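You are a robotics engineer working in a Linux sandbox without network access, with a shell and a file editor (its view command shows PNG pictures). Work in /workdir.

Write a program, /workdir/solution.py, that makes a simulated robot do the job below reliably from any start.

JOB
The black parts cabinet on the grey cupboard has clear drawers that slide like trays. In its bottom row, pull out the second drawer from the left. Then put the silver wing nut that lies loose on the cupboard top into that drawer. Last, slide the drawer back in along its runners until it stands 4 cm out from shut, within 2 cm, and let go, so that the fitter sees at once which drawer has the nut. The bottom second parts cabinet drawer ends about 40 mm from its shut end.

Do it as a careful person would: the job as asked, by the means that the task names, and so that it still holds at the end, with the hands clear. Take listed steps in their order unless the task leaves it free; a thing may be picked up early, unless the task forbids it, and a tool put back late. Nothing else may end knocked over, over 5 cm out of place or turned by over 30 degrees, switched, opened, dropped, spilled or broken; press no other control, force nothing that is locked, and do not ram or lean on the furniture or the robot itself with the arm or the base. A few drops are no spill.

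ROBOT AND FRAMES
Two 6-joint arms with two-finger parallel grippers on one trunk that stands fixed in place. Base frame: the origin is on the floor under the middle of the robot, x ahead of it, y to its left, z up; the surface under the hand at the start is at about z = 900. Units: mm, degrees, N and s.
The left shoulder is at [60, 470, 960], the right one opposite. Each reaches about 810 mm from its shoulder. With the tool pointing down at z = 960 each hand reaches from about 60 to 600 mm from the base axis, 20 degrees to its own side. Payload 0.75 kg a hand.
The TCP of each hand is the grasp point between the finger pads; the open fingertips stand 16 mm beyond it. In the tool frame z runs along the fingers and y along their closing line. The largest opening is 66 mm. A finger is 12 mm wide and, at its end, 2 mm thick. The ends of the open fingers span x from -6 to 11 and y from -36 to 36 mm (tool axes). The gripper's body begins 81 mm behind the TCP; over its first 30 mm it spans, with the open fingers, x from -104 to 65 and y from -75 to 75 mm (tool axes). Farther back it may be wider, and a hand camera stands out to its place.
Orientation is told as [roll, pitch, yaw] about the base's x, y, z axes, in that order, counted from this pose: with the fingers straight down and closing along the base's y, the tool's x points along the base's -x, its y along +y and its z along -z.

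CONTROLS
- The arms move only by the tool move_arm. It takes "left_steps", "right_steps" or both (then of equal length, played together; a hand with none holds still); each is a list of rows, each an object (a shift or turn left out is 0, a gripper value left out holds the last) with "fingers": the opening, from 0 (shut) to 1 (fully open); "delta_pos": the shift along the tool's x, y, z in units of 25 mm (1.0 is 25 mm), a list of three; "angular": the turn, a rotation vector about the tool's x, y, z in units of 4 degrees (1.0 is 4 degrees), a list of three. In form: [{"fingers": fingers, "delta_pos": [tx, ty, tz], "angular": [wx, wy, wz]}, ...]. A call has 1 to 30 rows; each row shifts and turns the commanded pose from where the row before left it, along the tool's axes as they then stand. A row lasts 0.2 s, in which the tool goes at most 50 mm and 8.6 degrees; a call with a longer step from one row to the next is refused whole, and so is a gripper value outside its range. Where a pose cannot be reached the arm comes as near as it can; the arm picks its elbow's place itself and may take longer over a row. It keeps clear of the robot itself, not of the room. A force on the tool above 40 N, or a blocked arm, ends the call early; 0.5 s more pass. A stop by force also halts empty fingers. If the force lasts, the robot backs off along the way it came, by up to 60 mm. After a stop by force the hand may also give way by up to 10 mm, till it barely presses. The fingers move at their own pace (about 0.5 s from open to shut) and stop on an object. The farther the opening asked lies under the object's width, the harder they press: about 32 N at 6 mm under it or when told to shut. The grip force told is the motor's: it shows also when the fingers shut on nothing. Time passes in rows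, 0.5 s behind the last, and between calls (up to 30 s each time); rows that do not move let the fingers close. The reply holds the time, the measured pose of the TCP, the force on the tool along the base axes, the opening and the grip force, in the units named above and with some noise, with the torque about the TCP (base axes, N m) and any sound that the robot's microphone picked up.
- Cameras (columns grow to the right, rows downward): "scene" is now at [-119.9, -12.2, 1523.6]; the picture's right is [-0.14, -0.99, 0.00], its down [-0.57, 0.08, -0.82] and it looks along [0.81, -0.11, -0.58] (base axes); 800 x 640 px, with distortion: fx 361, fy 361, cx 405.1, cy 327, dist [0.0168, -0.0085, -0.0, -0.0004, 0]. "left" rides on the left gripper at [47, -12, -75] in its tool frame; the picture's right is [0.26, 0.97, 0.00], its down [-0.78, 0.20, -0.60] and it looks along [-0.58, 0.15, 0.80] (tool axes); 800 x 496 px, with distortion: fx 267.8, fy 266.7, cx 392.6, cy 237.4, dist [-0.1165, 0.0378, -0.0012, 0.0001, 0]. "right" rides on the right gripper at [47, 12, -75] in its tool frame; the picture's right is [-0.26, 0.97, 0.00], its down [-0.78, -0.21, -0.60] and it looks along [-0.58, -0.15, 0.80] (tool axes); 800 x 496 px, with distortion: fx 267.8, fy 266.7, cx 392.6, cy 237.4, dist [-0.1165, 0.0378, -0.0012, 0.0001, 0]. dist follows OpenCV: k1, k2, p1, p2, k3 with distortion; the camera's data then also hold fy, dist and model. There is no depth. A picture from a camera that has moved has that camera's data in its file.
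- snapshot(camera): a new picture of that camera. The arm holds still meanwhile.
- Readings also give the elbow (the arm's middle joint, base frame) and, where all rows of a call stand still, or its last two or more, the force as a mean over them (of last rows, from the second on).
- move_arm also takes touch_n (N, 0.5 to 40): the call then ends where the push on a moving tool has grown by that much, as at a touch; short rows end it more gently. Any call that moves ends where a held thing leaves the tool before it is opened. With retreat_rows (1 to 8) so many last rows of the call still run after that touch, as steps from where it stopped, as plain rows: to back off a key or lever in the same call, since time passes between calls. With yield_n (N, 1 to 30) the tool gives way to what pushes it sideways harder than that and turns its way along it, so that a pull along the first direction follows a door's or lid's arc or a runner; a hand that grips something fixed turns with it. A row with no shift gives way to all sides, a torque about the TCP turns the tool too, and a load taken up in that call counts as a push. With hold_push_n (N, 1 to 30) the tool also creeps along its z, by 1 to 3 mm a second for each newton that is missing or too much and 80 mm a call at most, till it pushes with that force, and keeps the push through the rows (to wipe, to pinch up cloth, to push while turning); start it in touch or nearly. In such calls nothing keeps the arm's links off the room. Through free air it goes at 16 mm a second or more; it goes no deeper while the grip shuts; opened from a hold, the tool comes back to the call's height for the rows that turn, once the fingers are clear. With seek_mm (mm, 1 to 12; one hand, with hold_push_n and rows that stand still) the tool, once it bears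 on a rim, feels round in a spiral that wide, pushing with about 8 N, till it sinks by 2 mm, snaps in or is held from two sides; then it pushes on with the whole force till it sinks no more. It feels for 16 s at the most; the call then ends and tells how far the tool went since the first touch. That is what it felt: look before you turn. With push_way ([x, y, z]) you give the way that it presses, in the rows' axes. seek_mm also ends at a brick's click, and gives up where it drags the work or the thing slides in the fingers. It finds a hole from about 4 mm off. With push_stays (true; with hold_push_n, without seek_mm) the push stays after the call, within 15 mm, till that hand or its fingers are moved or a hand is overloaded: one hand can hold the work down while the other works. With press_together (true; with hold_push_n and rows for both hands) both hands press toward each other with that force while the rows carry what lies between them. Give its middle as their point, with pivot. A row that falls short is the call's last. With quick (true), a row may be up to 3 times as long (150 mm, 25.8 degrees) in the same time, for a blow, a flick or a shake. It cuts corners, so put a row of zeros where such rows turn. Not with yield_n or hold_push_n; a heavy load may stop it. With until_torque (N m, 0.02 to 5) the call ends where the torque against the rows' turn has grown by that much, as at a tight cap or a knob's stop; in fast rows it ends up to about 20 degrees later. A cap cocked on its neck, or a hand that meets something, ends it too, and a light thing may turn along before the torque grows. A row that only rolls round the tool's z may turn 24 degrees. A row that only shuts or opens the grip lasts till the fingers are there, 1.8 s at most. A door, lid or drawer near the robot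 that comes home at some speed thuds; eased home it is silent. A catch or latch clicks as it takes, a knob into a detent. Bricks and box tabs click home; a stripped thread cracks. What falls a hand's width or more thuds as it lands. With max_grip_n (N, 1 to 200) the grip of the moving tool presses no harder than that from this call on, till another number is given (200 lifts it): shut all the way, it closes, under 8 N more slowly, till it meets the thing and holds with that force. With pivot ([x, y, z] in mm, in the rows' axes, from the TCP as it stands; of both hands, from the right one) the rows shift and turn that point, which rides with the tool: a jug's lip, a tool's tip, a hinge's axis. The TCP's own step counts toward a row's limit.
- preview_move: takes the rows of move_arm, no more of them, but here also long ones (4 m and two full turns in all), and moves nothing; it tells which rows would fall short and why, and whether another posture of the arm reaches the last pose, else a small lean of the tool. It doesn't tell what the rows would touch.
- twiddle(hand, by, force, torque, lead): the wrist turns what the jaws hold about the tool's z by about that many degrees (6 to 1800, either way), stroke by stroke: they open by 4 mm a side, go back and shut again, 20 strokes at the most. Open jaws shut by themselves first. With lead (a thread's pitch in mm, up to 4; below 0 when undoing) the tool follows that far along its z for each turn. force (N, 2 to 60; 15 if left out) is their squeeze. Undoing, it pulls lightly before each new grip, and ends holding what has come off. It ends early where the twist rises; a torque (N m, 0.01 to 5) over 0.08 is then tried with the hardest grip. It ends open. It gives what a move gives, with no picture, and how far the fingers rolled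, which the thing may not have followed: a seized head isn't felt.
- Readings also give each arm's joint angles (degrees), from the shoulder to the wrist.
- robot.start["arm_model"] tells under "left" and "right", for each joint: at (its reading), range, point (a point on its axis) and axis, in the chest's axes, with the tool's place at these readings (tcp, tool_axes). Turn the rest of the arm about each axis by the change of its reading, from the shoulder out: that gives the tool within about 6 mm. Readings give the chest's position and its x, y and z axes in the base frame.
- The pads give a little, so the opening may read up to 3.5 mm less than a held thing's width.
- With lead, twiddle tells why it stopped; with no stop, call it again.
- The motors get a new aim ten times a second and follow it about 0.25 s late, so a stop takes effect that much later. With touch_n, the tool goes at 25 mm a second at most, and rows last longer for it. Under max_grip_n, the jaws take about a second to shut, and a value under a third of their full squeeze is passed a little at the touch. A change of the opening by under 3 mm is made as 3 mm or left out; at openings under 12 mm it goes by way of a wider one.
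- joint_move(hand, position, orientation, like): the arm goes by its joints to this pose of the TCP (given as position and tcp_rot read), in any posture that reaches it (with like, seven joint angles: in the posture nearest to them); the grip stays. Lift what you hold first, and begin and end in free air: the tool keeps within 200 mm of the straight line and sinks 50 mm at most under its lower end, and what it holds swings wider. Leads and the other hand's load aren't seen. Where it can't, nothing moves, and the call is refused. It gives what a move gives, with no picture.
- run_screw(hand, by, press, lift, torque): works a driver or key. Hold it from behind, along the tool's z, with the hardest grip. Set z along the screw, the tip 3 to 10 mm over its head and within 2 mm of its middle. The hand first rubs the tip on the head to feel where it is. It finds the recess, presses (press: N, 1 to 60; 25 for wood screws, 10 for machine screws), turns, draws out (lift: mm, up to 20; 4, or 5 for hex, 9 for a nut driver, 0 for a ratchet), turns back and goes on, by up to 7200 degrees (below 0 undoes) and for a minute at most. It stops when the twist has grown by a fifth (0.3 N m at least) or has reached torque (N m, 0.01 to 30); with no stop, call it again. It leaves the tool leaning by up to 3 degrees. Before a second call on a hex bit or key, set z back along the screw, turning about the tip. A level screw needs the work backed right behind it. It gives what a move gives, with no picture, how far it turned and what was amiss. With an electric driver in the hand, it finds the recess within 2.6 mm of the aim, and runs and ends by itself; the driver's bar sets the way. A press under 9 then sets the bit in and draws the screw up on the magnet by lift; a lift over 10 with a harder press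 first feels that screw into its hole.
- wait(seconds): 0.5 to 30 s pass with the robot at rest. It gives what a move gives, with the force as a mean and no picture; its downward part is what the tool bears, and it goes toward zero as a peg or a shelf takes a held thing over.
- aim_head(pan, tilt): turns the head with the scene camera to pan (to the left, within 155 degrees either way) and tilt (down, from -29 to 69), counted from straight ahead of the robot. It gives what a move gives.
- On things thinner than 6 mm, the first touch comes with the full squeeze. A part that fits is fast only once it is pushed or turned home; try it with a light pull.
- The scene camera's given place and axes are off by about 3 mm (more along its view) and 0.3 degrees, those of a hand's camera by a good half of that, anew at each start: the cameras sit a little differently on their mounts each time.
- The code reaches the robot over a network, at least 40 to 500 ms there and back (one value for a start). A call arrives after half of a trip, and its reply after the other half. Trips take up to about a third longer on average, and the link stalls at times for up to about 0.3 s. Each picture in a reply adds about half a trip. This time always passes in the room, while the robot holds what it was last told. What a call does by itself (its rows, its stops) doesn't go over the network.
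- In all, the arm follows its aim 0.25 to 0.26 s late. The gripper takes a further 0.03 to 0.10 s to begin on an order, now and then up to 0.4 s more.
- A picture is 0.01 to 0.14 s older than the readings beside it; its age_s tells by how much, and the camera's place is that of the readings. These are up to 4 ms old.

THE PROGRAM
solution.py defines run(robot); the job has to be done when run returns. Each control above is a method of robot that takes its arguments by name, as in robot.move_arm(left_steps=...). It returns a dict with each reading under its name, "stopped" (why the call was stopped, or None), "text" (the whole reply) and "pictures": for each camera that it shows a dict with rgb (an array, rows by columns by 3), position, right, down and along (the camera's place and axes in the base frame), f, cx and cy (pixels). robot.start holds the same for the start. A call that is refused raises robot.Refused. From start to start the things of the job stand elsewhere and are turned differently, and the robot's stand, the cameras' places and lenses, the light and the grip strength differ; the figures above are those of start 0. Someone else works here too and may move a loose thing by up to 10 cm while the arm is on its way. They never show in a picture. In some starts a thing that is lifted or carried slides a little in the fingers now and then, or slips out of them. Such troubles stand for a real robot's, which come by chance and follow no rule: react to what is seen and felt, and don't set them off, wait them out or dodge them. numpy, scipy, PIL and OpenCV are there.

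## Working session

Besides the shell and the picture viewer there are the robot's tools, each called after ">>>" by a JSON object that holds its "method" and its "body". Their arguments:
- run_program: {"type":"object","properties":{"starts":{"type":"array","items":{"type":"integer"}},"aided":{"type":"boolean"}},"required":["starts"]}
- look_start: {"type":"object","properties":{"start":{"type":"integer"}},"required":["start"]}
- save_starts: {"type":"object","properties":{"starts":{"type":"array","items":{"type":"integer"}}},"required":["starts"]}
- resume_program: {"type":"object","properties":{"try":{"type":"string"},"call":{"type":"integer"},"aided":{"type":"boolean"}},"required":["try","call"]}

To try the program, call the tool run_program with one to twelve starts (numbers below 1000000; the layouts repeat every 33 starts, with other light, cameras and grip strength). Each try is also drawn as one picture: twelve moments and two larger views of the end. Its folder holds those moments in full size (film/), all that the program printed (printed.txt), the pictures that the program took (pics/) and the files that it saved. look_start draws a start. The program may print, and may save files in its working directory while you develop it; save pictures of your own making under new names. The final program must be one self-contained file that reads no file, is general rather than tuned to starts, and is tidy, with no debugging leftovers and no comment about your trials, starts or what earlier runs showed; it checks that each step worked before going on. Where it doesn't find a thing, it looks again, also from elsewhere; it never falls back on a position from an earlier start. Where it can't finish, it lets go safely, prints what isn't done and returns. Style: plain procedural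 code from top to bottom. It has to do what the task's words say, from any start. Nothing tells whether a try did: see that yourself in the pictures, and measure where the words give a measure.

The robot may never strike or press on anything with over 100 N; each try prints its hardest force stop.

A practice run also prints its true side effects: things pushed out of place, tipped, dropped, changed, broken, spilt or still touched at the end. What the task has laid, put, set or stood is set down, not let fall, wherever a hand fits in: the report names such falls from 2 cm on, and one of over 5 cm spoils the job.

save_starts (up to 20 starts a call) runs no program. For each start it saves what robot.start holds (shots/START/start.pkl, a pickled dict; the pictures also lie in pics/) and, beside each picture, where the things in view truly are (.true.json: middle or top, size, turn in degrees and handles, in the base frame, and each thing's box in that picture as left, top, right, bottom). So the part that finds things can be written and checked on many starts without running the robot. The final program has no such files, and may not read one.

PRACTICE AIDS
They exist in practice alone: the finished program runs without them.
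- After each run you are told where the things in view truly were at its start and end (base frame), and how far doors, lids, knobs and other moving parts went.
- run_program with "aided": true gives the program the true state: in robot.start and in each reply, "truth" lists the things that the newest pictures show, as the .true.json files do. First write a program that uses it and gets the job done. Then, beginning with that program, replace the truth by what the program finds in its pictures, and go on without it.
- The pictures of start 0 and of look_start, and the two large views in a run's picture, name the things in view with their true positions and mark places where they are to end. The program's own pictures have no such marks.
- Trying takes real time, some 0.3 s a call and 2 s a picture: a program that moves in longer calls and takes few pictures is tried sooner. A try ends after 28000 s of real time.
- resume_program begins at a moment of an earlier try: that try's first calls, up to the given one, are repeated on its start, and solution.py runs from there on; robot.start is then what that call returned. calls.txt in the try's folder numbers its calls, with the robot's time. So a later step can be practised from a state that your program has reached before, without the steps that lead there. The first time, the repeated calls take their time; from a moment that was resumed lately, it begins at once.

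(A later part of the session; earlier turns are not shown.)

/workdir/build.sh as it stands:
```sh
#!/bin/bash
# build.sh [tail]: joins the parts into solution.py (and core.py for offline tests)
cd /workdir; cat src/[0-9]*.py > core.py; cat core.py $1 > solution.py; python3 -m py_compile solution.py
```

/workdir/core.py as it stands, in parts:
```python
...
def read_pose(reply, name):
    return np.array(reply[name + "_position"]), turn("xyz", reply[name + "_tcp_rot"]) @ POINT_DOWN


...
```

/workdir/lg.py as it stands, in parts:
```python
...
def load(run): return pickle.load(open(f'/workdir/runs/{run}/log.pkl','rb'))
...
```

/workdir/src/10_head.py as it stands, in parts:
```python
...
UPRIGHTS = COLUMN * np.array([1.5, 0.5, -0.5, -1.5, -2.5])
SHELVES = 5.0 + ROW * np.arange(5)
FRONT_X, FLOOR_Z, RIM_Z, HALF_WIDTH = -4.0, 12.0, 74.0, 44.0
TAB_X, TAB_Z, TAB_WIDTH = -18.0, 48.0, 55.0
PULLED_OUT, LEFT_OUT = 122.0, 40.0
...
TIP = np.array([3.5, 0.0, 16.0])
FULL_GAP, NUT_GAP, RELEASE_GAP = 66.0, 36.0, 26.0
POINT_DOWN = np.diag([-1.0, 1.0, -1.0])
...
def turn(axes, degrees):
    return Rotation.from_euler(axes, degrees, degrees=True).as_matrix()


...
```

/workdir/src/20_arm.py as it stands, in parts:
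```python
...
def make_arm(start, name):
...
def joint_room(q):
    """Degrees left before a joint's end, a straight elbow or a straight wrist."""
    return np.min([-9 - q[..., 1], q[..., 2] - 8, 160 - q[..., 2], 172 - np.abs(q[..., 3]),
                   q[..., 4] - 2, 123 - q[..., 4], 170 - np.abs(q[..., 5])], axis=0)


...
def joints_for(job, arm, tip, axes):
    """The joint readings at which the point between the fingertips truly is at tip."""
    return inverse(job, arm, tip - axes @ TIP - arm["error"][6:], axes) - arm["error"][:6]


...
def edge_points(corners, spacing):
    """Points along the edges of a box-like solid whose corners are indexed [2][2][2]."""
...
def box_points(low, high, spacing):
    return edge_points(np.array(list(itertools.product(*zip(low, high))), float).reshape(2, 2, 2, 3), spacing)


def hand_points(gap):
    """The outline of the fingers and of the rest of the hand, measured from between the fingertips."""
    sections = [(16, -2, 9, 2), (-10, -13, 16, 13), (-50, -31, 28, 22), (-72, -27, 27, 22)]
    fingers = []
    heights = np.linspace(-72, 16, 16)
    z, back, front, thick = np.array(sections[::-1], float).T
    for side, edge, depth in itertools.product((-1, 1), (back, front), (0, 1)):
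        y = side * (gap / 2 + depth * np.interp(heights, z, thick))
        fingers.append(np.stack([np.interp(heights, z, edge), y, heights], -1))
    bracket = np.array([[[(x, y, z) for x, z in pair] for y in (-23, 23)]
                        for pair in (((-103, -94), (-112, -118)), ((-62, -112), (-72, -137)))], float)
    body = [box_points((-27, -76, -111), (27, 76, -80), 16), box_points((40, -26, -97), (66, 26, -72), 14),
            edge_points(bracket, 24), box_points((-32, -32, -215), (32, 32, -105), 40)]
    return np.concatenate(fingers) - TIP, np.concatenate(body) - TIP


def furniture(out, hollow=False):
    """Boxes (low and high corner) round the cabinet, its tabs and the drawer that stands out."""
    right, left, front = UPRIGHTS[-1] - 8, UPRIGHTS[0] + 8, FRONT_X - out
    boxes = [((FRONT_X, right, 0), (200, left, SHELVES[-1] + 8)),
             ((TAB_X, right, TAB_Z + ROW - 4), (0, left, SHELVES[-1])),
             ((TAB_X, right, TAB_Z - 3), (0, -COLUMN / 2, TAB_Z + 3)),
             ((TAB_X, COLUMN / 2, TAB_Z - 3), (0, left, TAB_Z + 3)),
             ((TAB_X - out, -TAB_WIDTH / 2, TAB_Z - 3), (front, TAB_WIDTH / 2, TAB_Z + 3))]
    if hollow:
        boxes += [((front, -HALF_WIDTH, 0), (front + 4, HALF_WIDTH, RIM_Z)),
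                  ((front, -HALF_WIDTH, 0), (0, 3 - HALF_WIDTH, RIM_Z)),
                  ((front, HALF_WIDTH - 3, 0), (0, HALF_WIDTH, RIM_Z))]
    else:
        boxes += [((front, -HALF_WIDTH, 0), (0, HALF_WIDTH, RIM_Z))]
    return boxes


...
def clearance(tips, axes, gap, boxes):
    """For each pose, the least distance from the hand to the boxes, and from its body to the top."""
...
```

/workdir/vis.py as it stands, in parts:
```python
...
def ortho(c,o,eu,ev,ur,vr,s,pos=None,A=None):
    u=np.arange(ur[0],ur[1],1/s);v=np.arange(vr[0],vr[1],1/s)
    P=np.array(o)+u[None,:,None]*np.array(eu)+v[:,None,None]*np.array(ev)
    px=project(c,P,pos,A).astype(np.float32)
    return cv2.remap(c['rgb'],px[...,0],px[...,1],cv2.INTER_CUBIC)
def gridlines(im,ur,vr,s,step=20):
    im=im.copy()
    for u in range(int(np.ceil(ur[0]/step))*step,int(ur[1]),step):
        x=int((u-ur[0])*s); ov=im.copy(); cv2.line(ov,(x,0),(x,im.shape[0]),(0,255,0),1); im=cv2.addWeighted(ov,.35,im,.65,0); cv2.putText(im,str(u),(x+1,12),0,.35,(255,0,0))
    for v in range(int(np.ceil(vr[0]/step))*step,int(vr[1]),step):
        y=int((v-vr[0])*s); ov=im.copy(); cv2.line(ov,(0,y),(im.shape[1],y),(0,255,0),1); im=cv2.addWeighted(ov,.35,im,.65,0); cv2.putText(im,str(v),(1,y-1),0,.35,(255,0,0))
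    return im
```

View /workdir/pics/z.png

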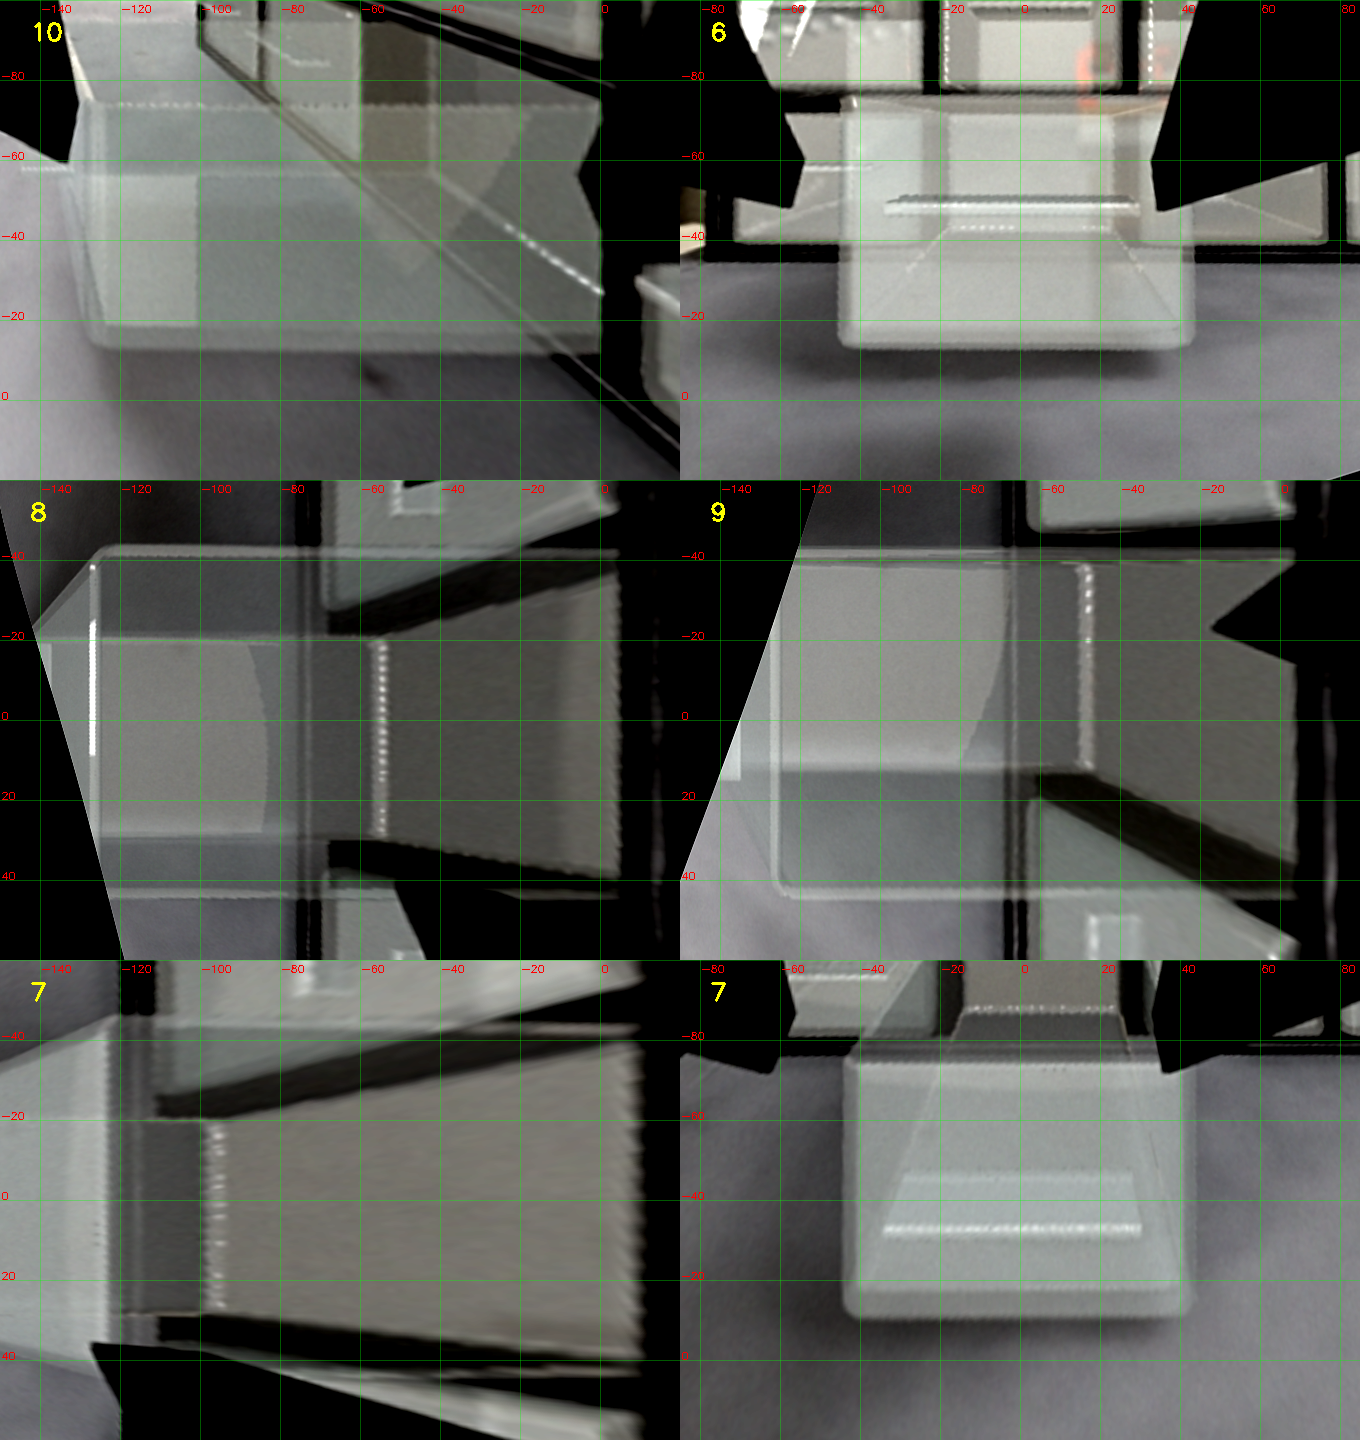

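```bash
cd /workdir && python3 - <<'E'
p='/workdir/src/10_head.py'; s=open(p).read()
s=s.replace("SHELVES = 5.0 +","SHELVES = 2.5 +").replace("-4.0, 12.0, 74.0, 44.0","-4.0, 12.0, 71.5, 44.0").replace("-18.0, 48.0, 55.0","-18.0, 45.5, 55.0").replace("66.0, 36.0, 26.0","66.0, 36.0, 20.0")
open(p,'w').write(s)
p='/workdir/src/20_arm.py'; s=open(p).read()
s=s.replace("(front + 4, HALF_WIDTH, RIM_Z)","(front + 2.5, HALF_WIDTH, RIM_Z)").replace("(0, 3 - HALF_WIDTH, RIM_Z)","(0, 2.5 - HALF_WIDTH, RIM_Z)").replace("(front, HALF_WIDTH - 3, 0)","(front, HALF_WIDTH - 2.5, 0)")
open(p,'w').write(s)
E
./build.sh; cat > t5.py <<'E'
import pickle,json,time,sys
from core import *
np.set_printoptions(precision=1,suppress=True,linewidth=200)
st=pickle.load(open(f'shots/0/start.pkl','rb'))
cabs=[(555,118,'left'),(555,68,'left'),(555,18,'left'),(555,18,'right'),(555,-32,'right'),(555,-81,'right'),(555,-382,'right'),(605,169,'left'),(605,68,'left'),(705,169,'left')]
rng=np.random.default_rng(0)
for z,ylim in ((FLOOR_Z+3,75),(FLOOR_Z+10,75),(FLOOR_Z+3,200)):
  print(z,ylim)
  for c in cabs:
    job={'origin':np.array([c[0]+10,c[1],900.]),'axes':np.eye(3),'reply':st}; arm=make_arm(st,c[2])
    lo=np.array([-105,-25,-20,-55,-ylim]);hi=np.array([-30,25,20,15,ylim]); X=rng.uniform(lo,hi,(3000,5)); t=time.time()
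    for it in range(6):
        P=np.c_[X[:,:2],np.full(len(X),z)]; A=turn('xyz',X[:,2:])@POINT_DOWN
        R=np.minimum(joint_room(joints_for(job,arm,P,A)),joint_room(joints_for(job,arm,P+(0,0,85),A)))
        ok=R>12; X,P,A,R=X[ok],P[ok],A[ok],R[ok]
        C=np.minimum(clearance(P,A,RELEASE_GAP,furniture(123,True)),clearance(P+(0,0,50),A,RELEASE_GAP,furniture(123,True)))
        o=np.argsort(-C)[:20]; best=X[o[0]],C[o[0]],R[o[0]]
        X=np.clip(np.r_[X[o],(X[o][:,None]+rng.normal(0,1,(20,15,5))*(hi-lo)*0.08*0.7**it).reshape(-1,5)],lo,hi)
    print(' ',c,best[0],round(best[1],1),round(best[2]),round(time.time()-t,1))
E
python3 t5.py
```

```text
15.0 75
  (555, 118, 'left') [-55.8 -10.2  -5.3 -31.9   0.9] 4.4 41 1.4
  (555, 68, 'left') [-55.2  -8.4  -5.7 -32.5   0.2] 4.4 34 1.1
  (555, 18, 'left') [-49.   -0.7  -2.6 -36.8   1.7] 3.8 14 0.9
  (555, 18, 'right') [-67.9  -2.   -0.1 -54.3   0.2] 1.5 22 0.8
  (555, -32, 'right') [-50.9   2.7   0.4 -35.   -0.1] 4.3 15 1.0
  (555, -81, 'right') [-54.3   0.6  -1.1 -32.4  -0.2] 5.0 33 1.3
  (555, -382, 'right') [-54.   -2.5  -2.8 -32.8   0.7] 4.8 28 2.0
  (605, 169, 'left') [-54.7   3.9   2.  -32.1  -0.9] 4.8 39 1.3
  (605, 68, 'left') [-54.5  -5.   -2.4 -33.   -0.7] 4.3 12 0.9
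  (705, 169, 'left') [-91.5  17.   20.  -50.2 -15.6] 1.6 33 0.8
22.0 75
  (555, 118, 'left') [-56.8  -4.5  -1.6 -32.2   0.3] 6.7 41 1.3
  (555, 68, 'left') [-54.4   0.6   0.2 -33.8  -0.5] 6.9 32 1.2
  (555, 18, 'left') [-55.7 -10.7  -8.6 -33.6   1.2] 5.8 17 0.9
  (555, 18, 'right') [-48.8   7.7  13.4 -39.5  -4.2] 2.2 12 0.8
  (555, -32, 'right') [-56.5   6.8   2.9 -32.9   0.8] 5.9 15 0.9
  (555, -81, 'right') [-55.3  -1.    2.6 -32.8  -1.8] 7.0 36 1.2
  (555, -382, 'right') [-53.6  -1.2  -2.3 -34.    1.6] 6.5 27 1.9
  (605, 169, 'left') [-57.4 -11.4 -10.6 -32.4   1.6] 5.8 38 1.4
  (605, 68, 'left') [-54.8  -0.2  -2.6 -33.5   0.9] 6.6 13 0.9
  (705, 169, 'left') [-50.2 -13.3 -13.7 -35.7   6.8] 3.9 12 0.8
15.0 200
  (555, 118, 'left') [ -64.7  -15.2   14.8   14.3 -175.6] 8.3 32 1.0
  (555, 68, 'left') [ -65.1  -10.6   10.1   15.  -178.5] 8.7 20 0.8
  (555, 18, 'left') [-50.6   0.6  -7.2 -35.5   5.2] 2.8 20 0.7
  (555, 18, 'right') [-80.7   0.3  -7.2 -49.4   6.1] 1.2 17 0.6
  (555, -32, 'right') [-53.9   4.3  -0.1 -33.2   1.3] 4.7 12 0.7
  (555, -81, 'right') [-72.9   9.5 -11.    8.6 178. ] 6.5 19 0.9
  (555, -382, 'right') [-63.3  -8.8 -20.    0.2  89.5] 6.5 43 1.4
  (605, 169, 'left') [-64.8  -1.   -0.1  15.  179. ] 8.8 24 0.9
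  (605, 68, 'left') [-30.3   2.9  20.  -41.2 -24.1] 2.3 17 0.7
  (705, 169, 'left') [-74.1  -4.5   1.6 -52.3  -0.6] 1.2 31 0.6
```

```bash
cd /workdir && rm -f pics/z.png && python3 - <<'E'
import pickle,cv2,numpy as np
from core import *
from vis import ortho,gridlines
L=pickle.load(open('runs/005_start1/log.pkl','rb'))
T=[]
last=None
for k,(a,r) in enumerate(L):
    if a[0]=='go': last=r
    if k in (59,62,65):
        p,R=read_pose(last,'left'); c=r['pictures']['right']
        print(k,(np.array(c['position'])-p)@R)
        im=np.array(c['rgb']); T.append(np.clip((im/255.)**0.45*300,0,255).astype(np.uint8))
T=[cv2.resize(t[0:420,150:650],None,fx=1.3,fy=1.3,interpolation=cv2.INTER_CUBIC) for t in T]
cv2.imwrite('pics/z.png',np.hstack(T)[::-1,::-1,::-1])
E
cat a7.py | head -40
```

```text
59 [-288.49867544  -45.18253985  -34.64768911]
62 [-290.83721427  -41.53851554  -26.25388582]
65 [-45.39438703 288.67879942 -33.82987421]
import pickle
from grid import *; from kin import *
np.set_printoptions(precision=1,suppress=True,linewidth=200)
F=pickle.load(open('fits.pkl','rb'))
OO={'005_start1':[565,68.4,900],'005_start3':[565,18.2,900],'005_start9':[565,18.3,900]}
D={}
for run,h,c,pos,A,ok,cen,wid,r in F: D.setdefault((run,h),[]).append((c,pos,A,ok,cen,r))
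for (run,h),L in D.items():
    s=pickle.load(open(f'runs/{run}/log.pkl','rb'))[0][1];chest=np.array(s['chest position']);m=s['arm_model'][h];O=np.array(OO[run])
    Y=[];B=[];qp=None;S=[]
    sg=np.zeros(6)
    for c,pos,A,ok,cen,r in L:
        q=np.array(r[h+'_joint angles'])[J];p,R,pts,axs=fk(m,q,chest)
        p=np.array(r[h+'_position']);M=A.T@axes(c);pt=pos+O+M@(p-c['position'])
        Y.append(np.r_[pt-p,np.degrees(Rot.from_matrix(M).as_rotvec())*3.5])
        Jm=np.c_[np.cross(axs,p-pts)*np.pi/180,axs*3.5].T
        B.append(np.c_[Jm,np.eye(6)[:,:3]])
    Y=np.array(Y);B=np.array(B)
    Mx=B.reshape(-1,9);x=np.linalg.solve(Mx.T@Mx+np.diag([.3]*6+[.3]*3),Mx.T@Y.ravel())
    res=Y-B@x
    print(run,h,x,'rms',res.std(0))
    if run!='005_start9': print(res.T[[0,1,2,4]])
```

View /workdir/pics/z.png

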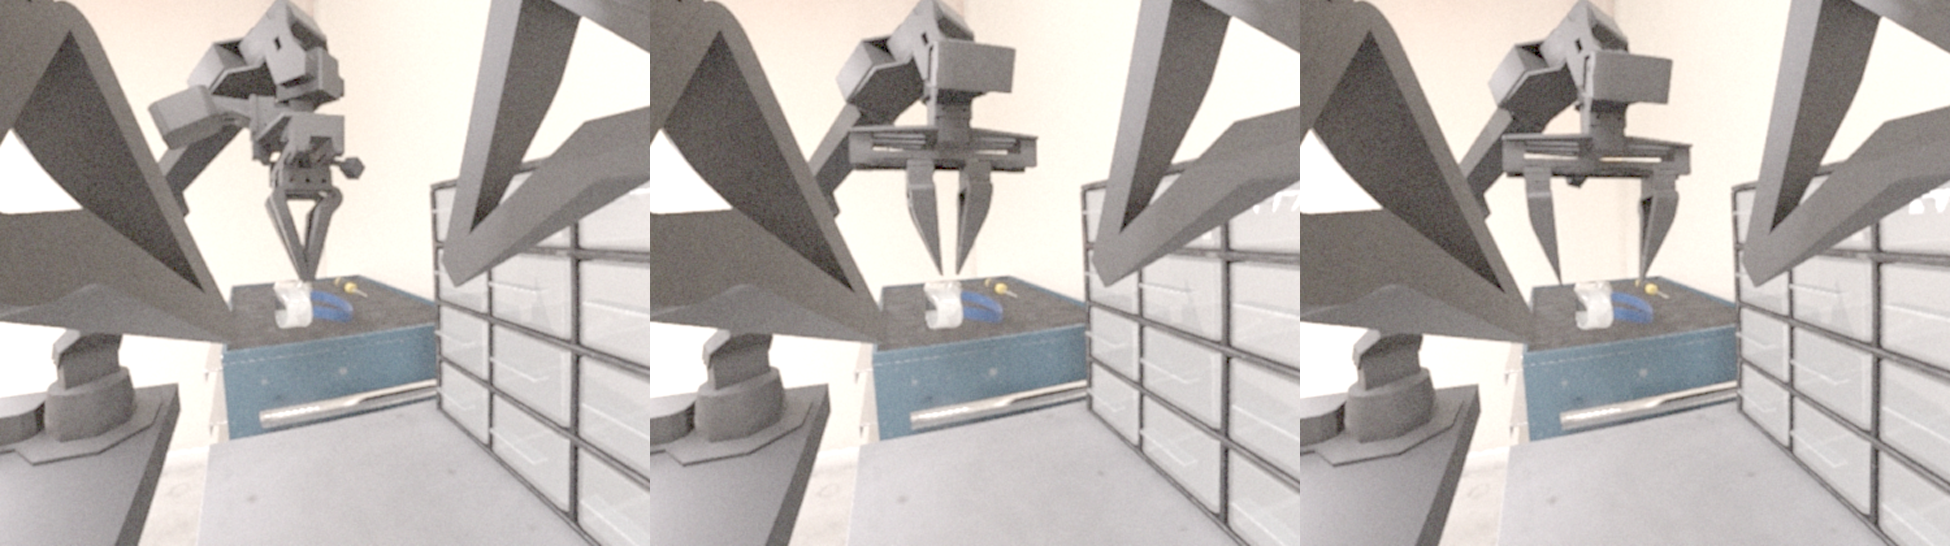

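```bash
cd /workdir && rm -f pics/z.png && python3 - <<'E'
import pickle,cv2,numpy as np
from core import *
from vis import ortho,gridlines
L=pickle.load(open('runs/005_start1/log.pkl','rb'))
T=[]
for k,(a,r) in enumerate(L):
    if a[0]=='go': last=r
    if k in (65,62):
        p,R=read_pose(last,'left'); c=dict(r['pictures']['right']); c['rgb']=np.array(c['rgb'])
        im=ortho(c,p,R[:,0] if k==65 else R[:,1],R[:,2],(-140,100),(-180,40),4)
        im=np.clip((im/255.)**0.45*300,0,255).astype(np.uint8)
        T.append(gridlines(im,(-140,100),(-180,40),4,20))
cv2.imwrite('pics/z.png',np.hstack(T)[...,::-1])
E
```

```text
(no output)
```

View /workdir/pics/z.png

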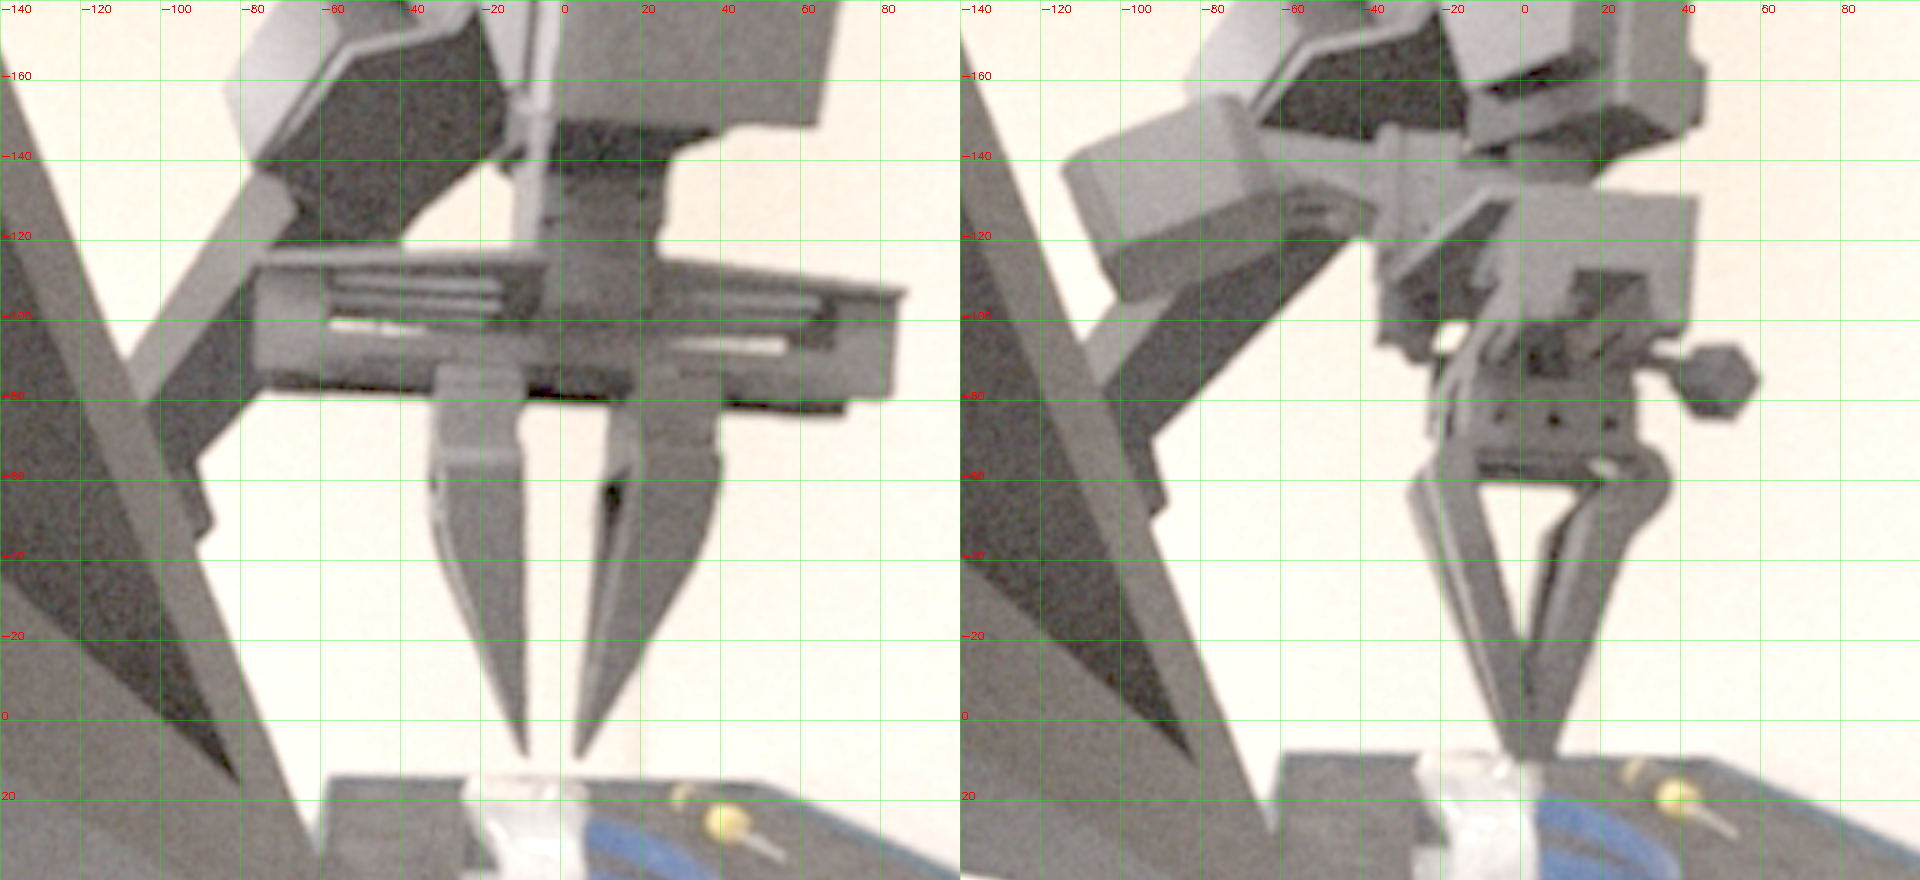

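```bash
cd /workdir && python3 - <<'E'
p='/workdir/src/20_arm.py'; s=open(p).read()
s=s.replace("(((-103, -94), (-112, -118)), ((-62, -112), (-72, -137)))","(((-103, -100), (-112, -122)), ((-62, -118), (-72, -141)))")
s=s.replace('''    body = [box_points((-27, -76, -111), (27, 76, -80), 16), box_points((40, -26, -97), (66, 26, -72), 14),
            edge_points(bracket, 24), box_points((-32, -32, -215), (32, 32, -105), 40)]
''','''    camera = [(52 + 11 * np.cos(a), y, -81 + 11 * np.sin(a)) for a in np.arange(8) * np.pi / 4 for y in (-20, 0, 20)]
    body = [box_points((-18, -76, -108), (23, 76, -77), 14), camera, edge_points(bracket, 24),
            box_points((-32, -32, -215), (32, 32, -105), 40)]
''')
open(p,'w').write(s)
E
./build.sh; sed -i 's/,(FLOOR_Z+3,200))/)/' t5.py; python3 t5.py
```

```text
15.0 75
  (555, 118, 'left') [-49.7   2.4   3.1 -34.   -0.7] 6.0 38 1.5
  (555, 68, 'left') [-52.5   4.4   0.6 -33.    0.4] 6.2 32 0.8
  (555, 18, 'left') [-50.3  -6.1  -8.9 -32.9   4.5] 6.2 15 0.7
  (555, 18, 'right') [-86.9  15.   13.5 -46.   -9.9] 1.4 25 0.6
  (555, -32, 'right') [-51.9   4.3   2.5 -32.9   1.1] 6.3 17 0.7
  (555, -81, 'right') [-54.2   1.2   0.1 -32.    0.3] 6.4 34 0.9
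  (555, -382, 'right') [-50.1  -7.3  -5.6 -33.5   2.4] 6.1 28 1.4
  (605, 169, 'left') [-52.1  10.3   5.9 -32.9   0.1] 6.2 37 1.0
  (605, 68, 'left') [-49.2  -0.4  -1.5 -34.7  -1.6] 5.5 15 0.7
  (705, 169, 'left') [-91.5   5.5   5.9 -51.2  -4.7] 1.5 34 0.6
22.0 75
  (555, 118, 'left') [-55.2   3.3   2.7 -32.2   2. ] 7.2 38 1.1
  (555, 68, 'left') [-51.9  -1.1  -0.9 -34.    0.4] 8.5 32 1.0
  (555, 18, 'left') [-51.8  -6.5  -8.4 -33.5   3.5] 7.7 15 0.8
  (555, 18, 'right') [-48.8  12.2  14.5 -38.5  -1.2] 2.0 14 0.7
  (555, -32, 'right') [-51.8   0.7   0.9 -34.2  -0.4] 8.4 14 0.8
  (555, -81, 'right') [-52.8  -0.    0.9 -33.1  -0.8] 8.7 35 1.1
  (555, -382, 'right') [-54.6   1.8   2.8 -32.3  -0.5] 8.2 27 1.7
  (605, 169, 'left') [-53.5  -5.9  -5.4 -32.6   2.1] 8.1 41 1.2
  (605, 68, 'left') [-52.3  -3.1  -3.1 -34.2   0.3] 8.0 13 0.8
  (705, 169, 'left') [-50.9 -17.1 -14.2 -35.6   1.8] 5.8 14 0.7
```

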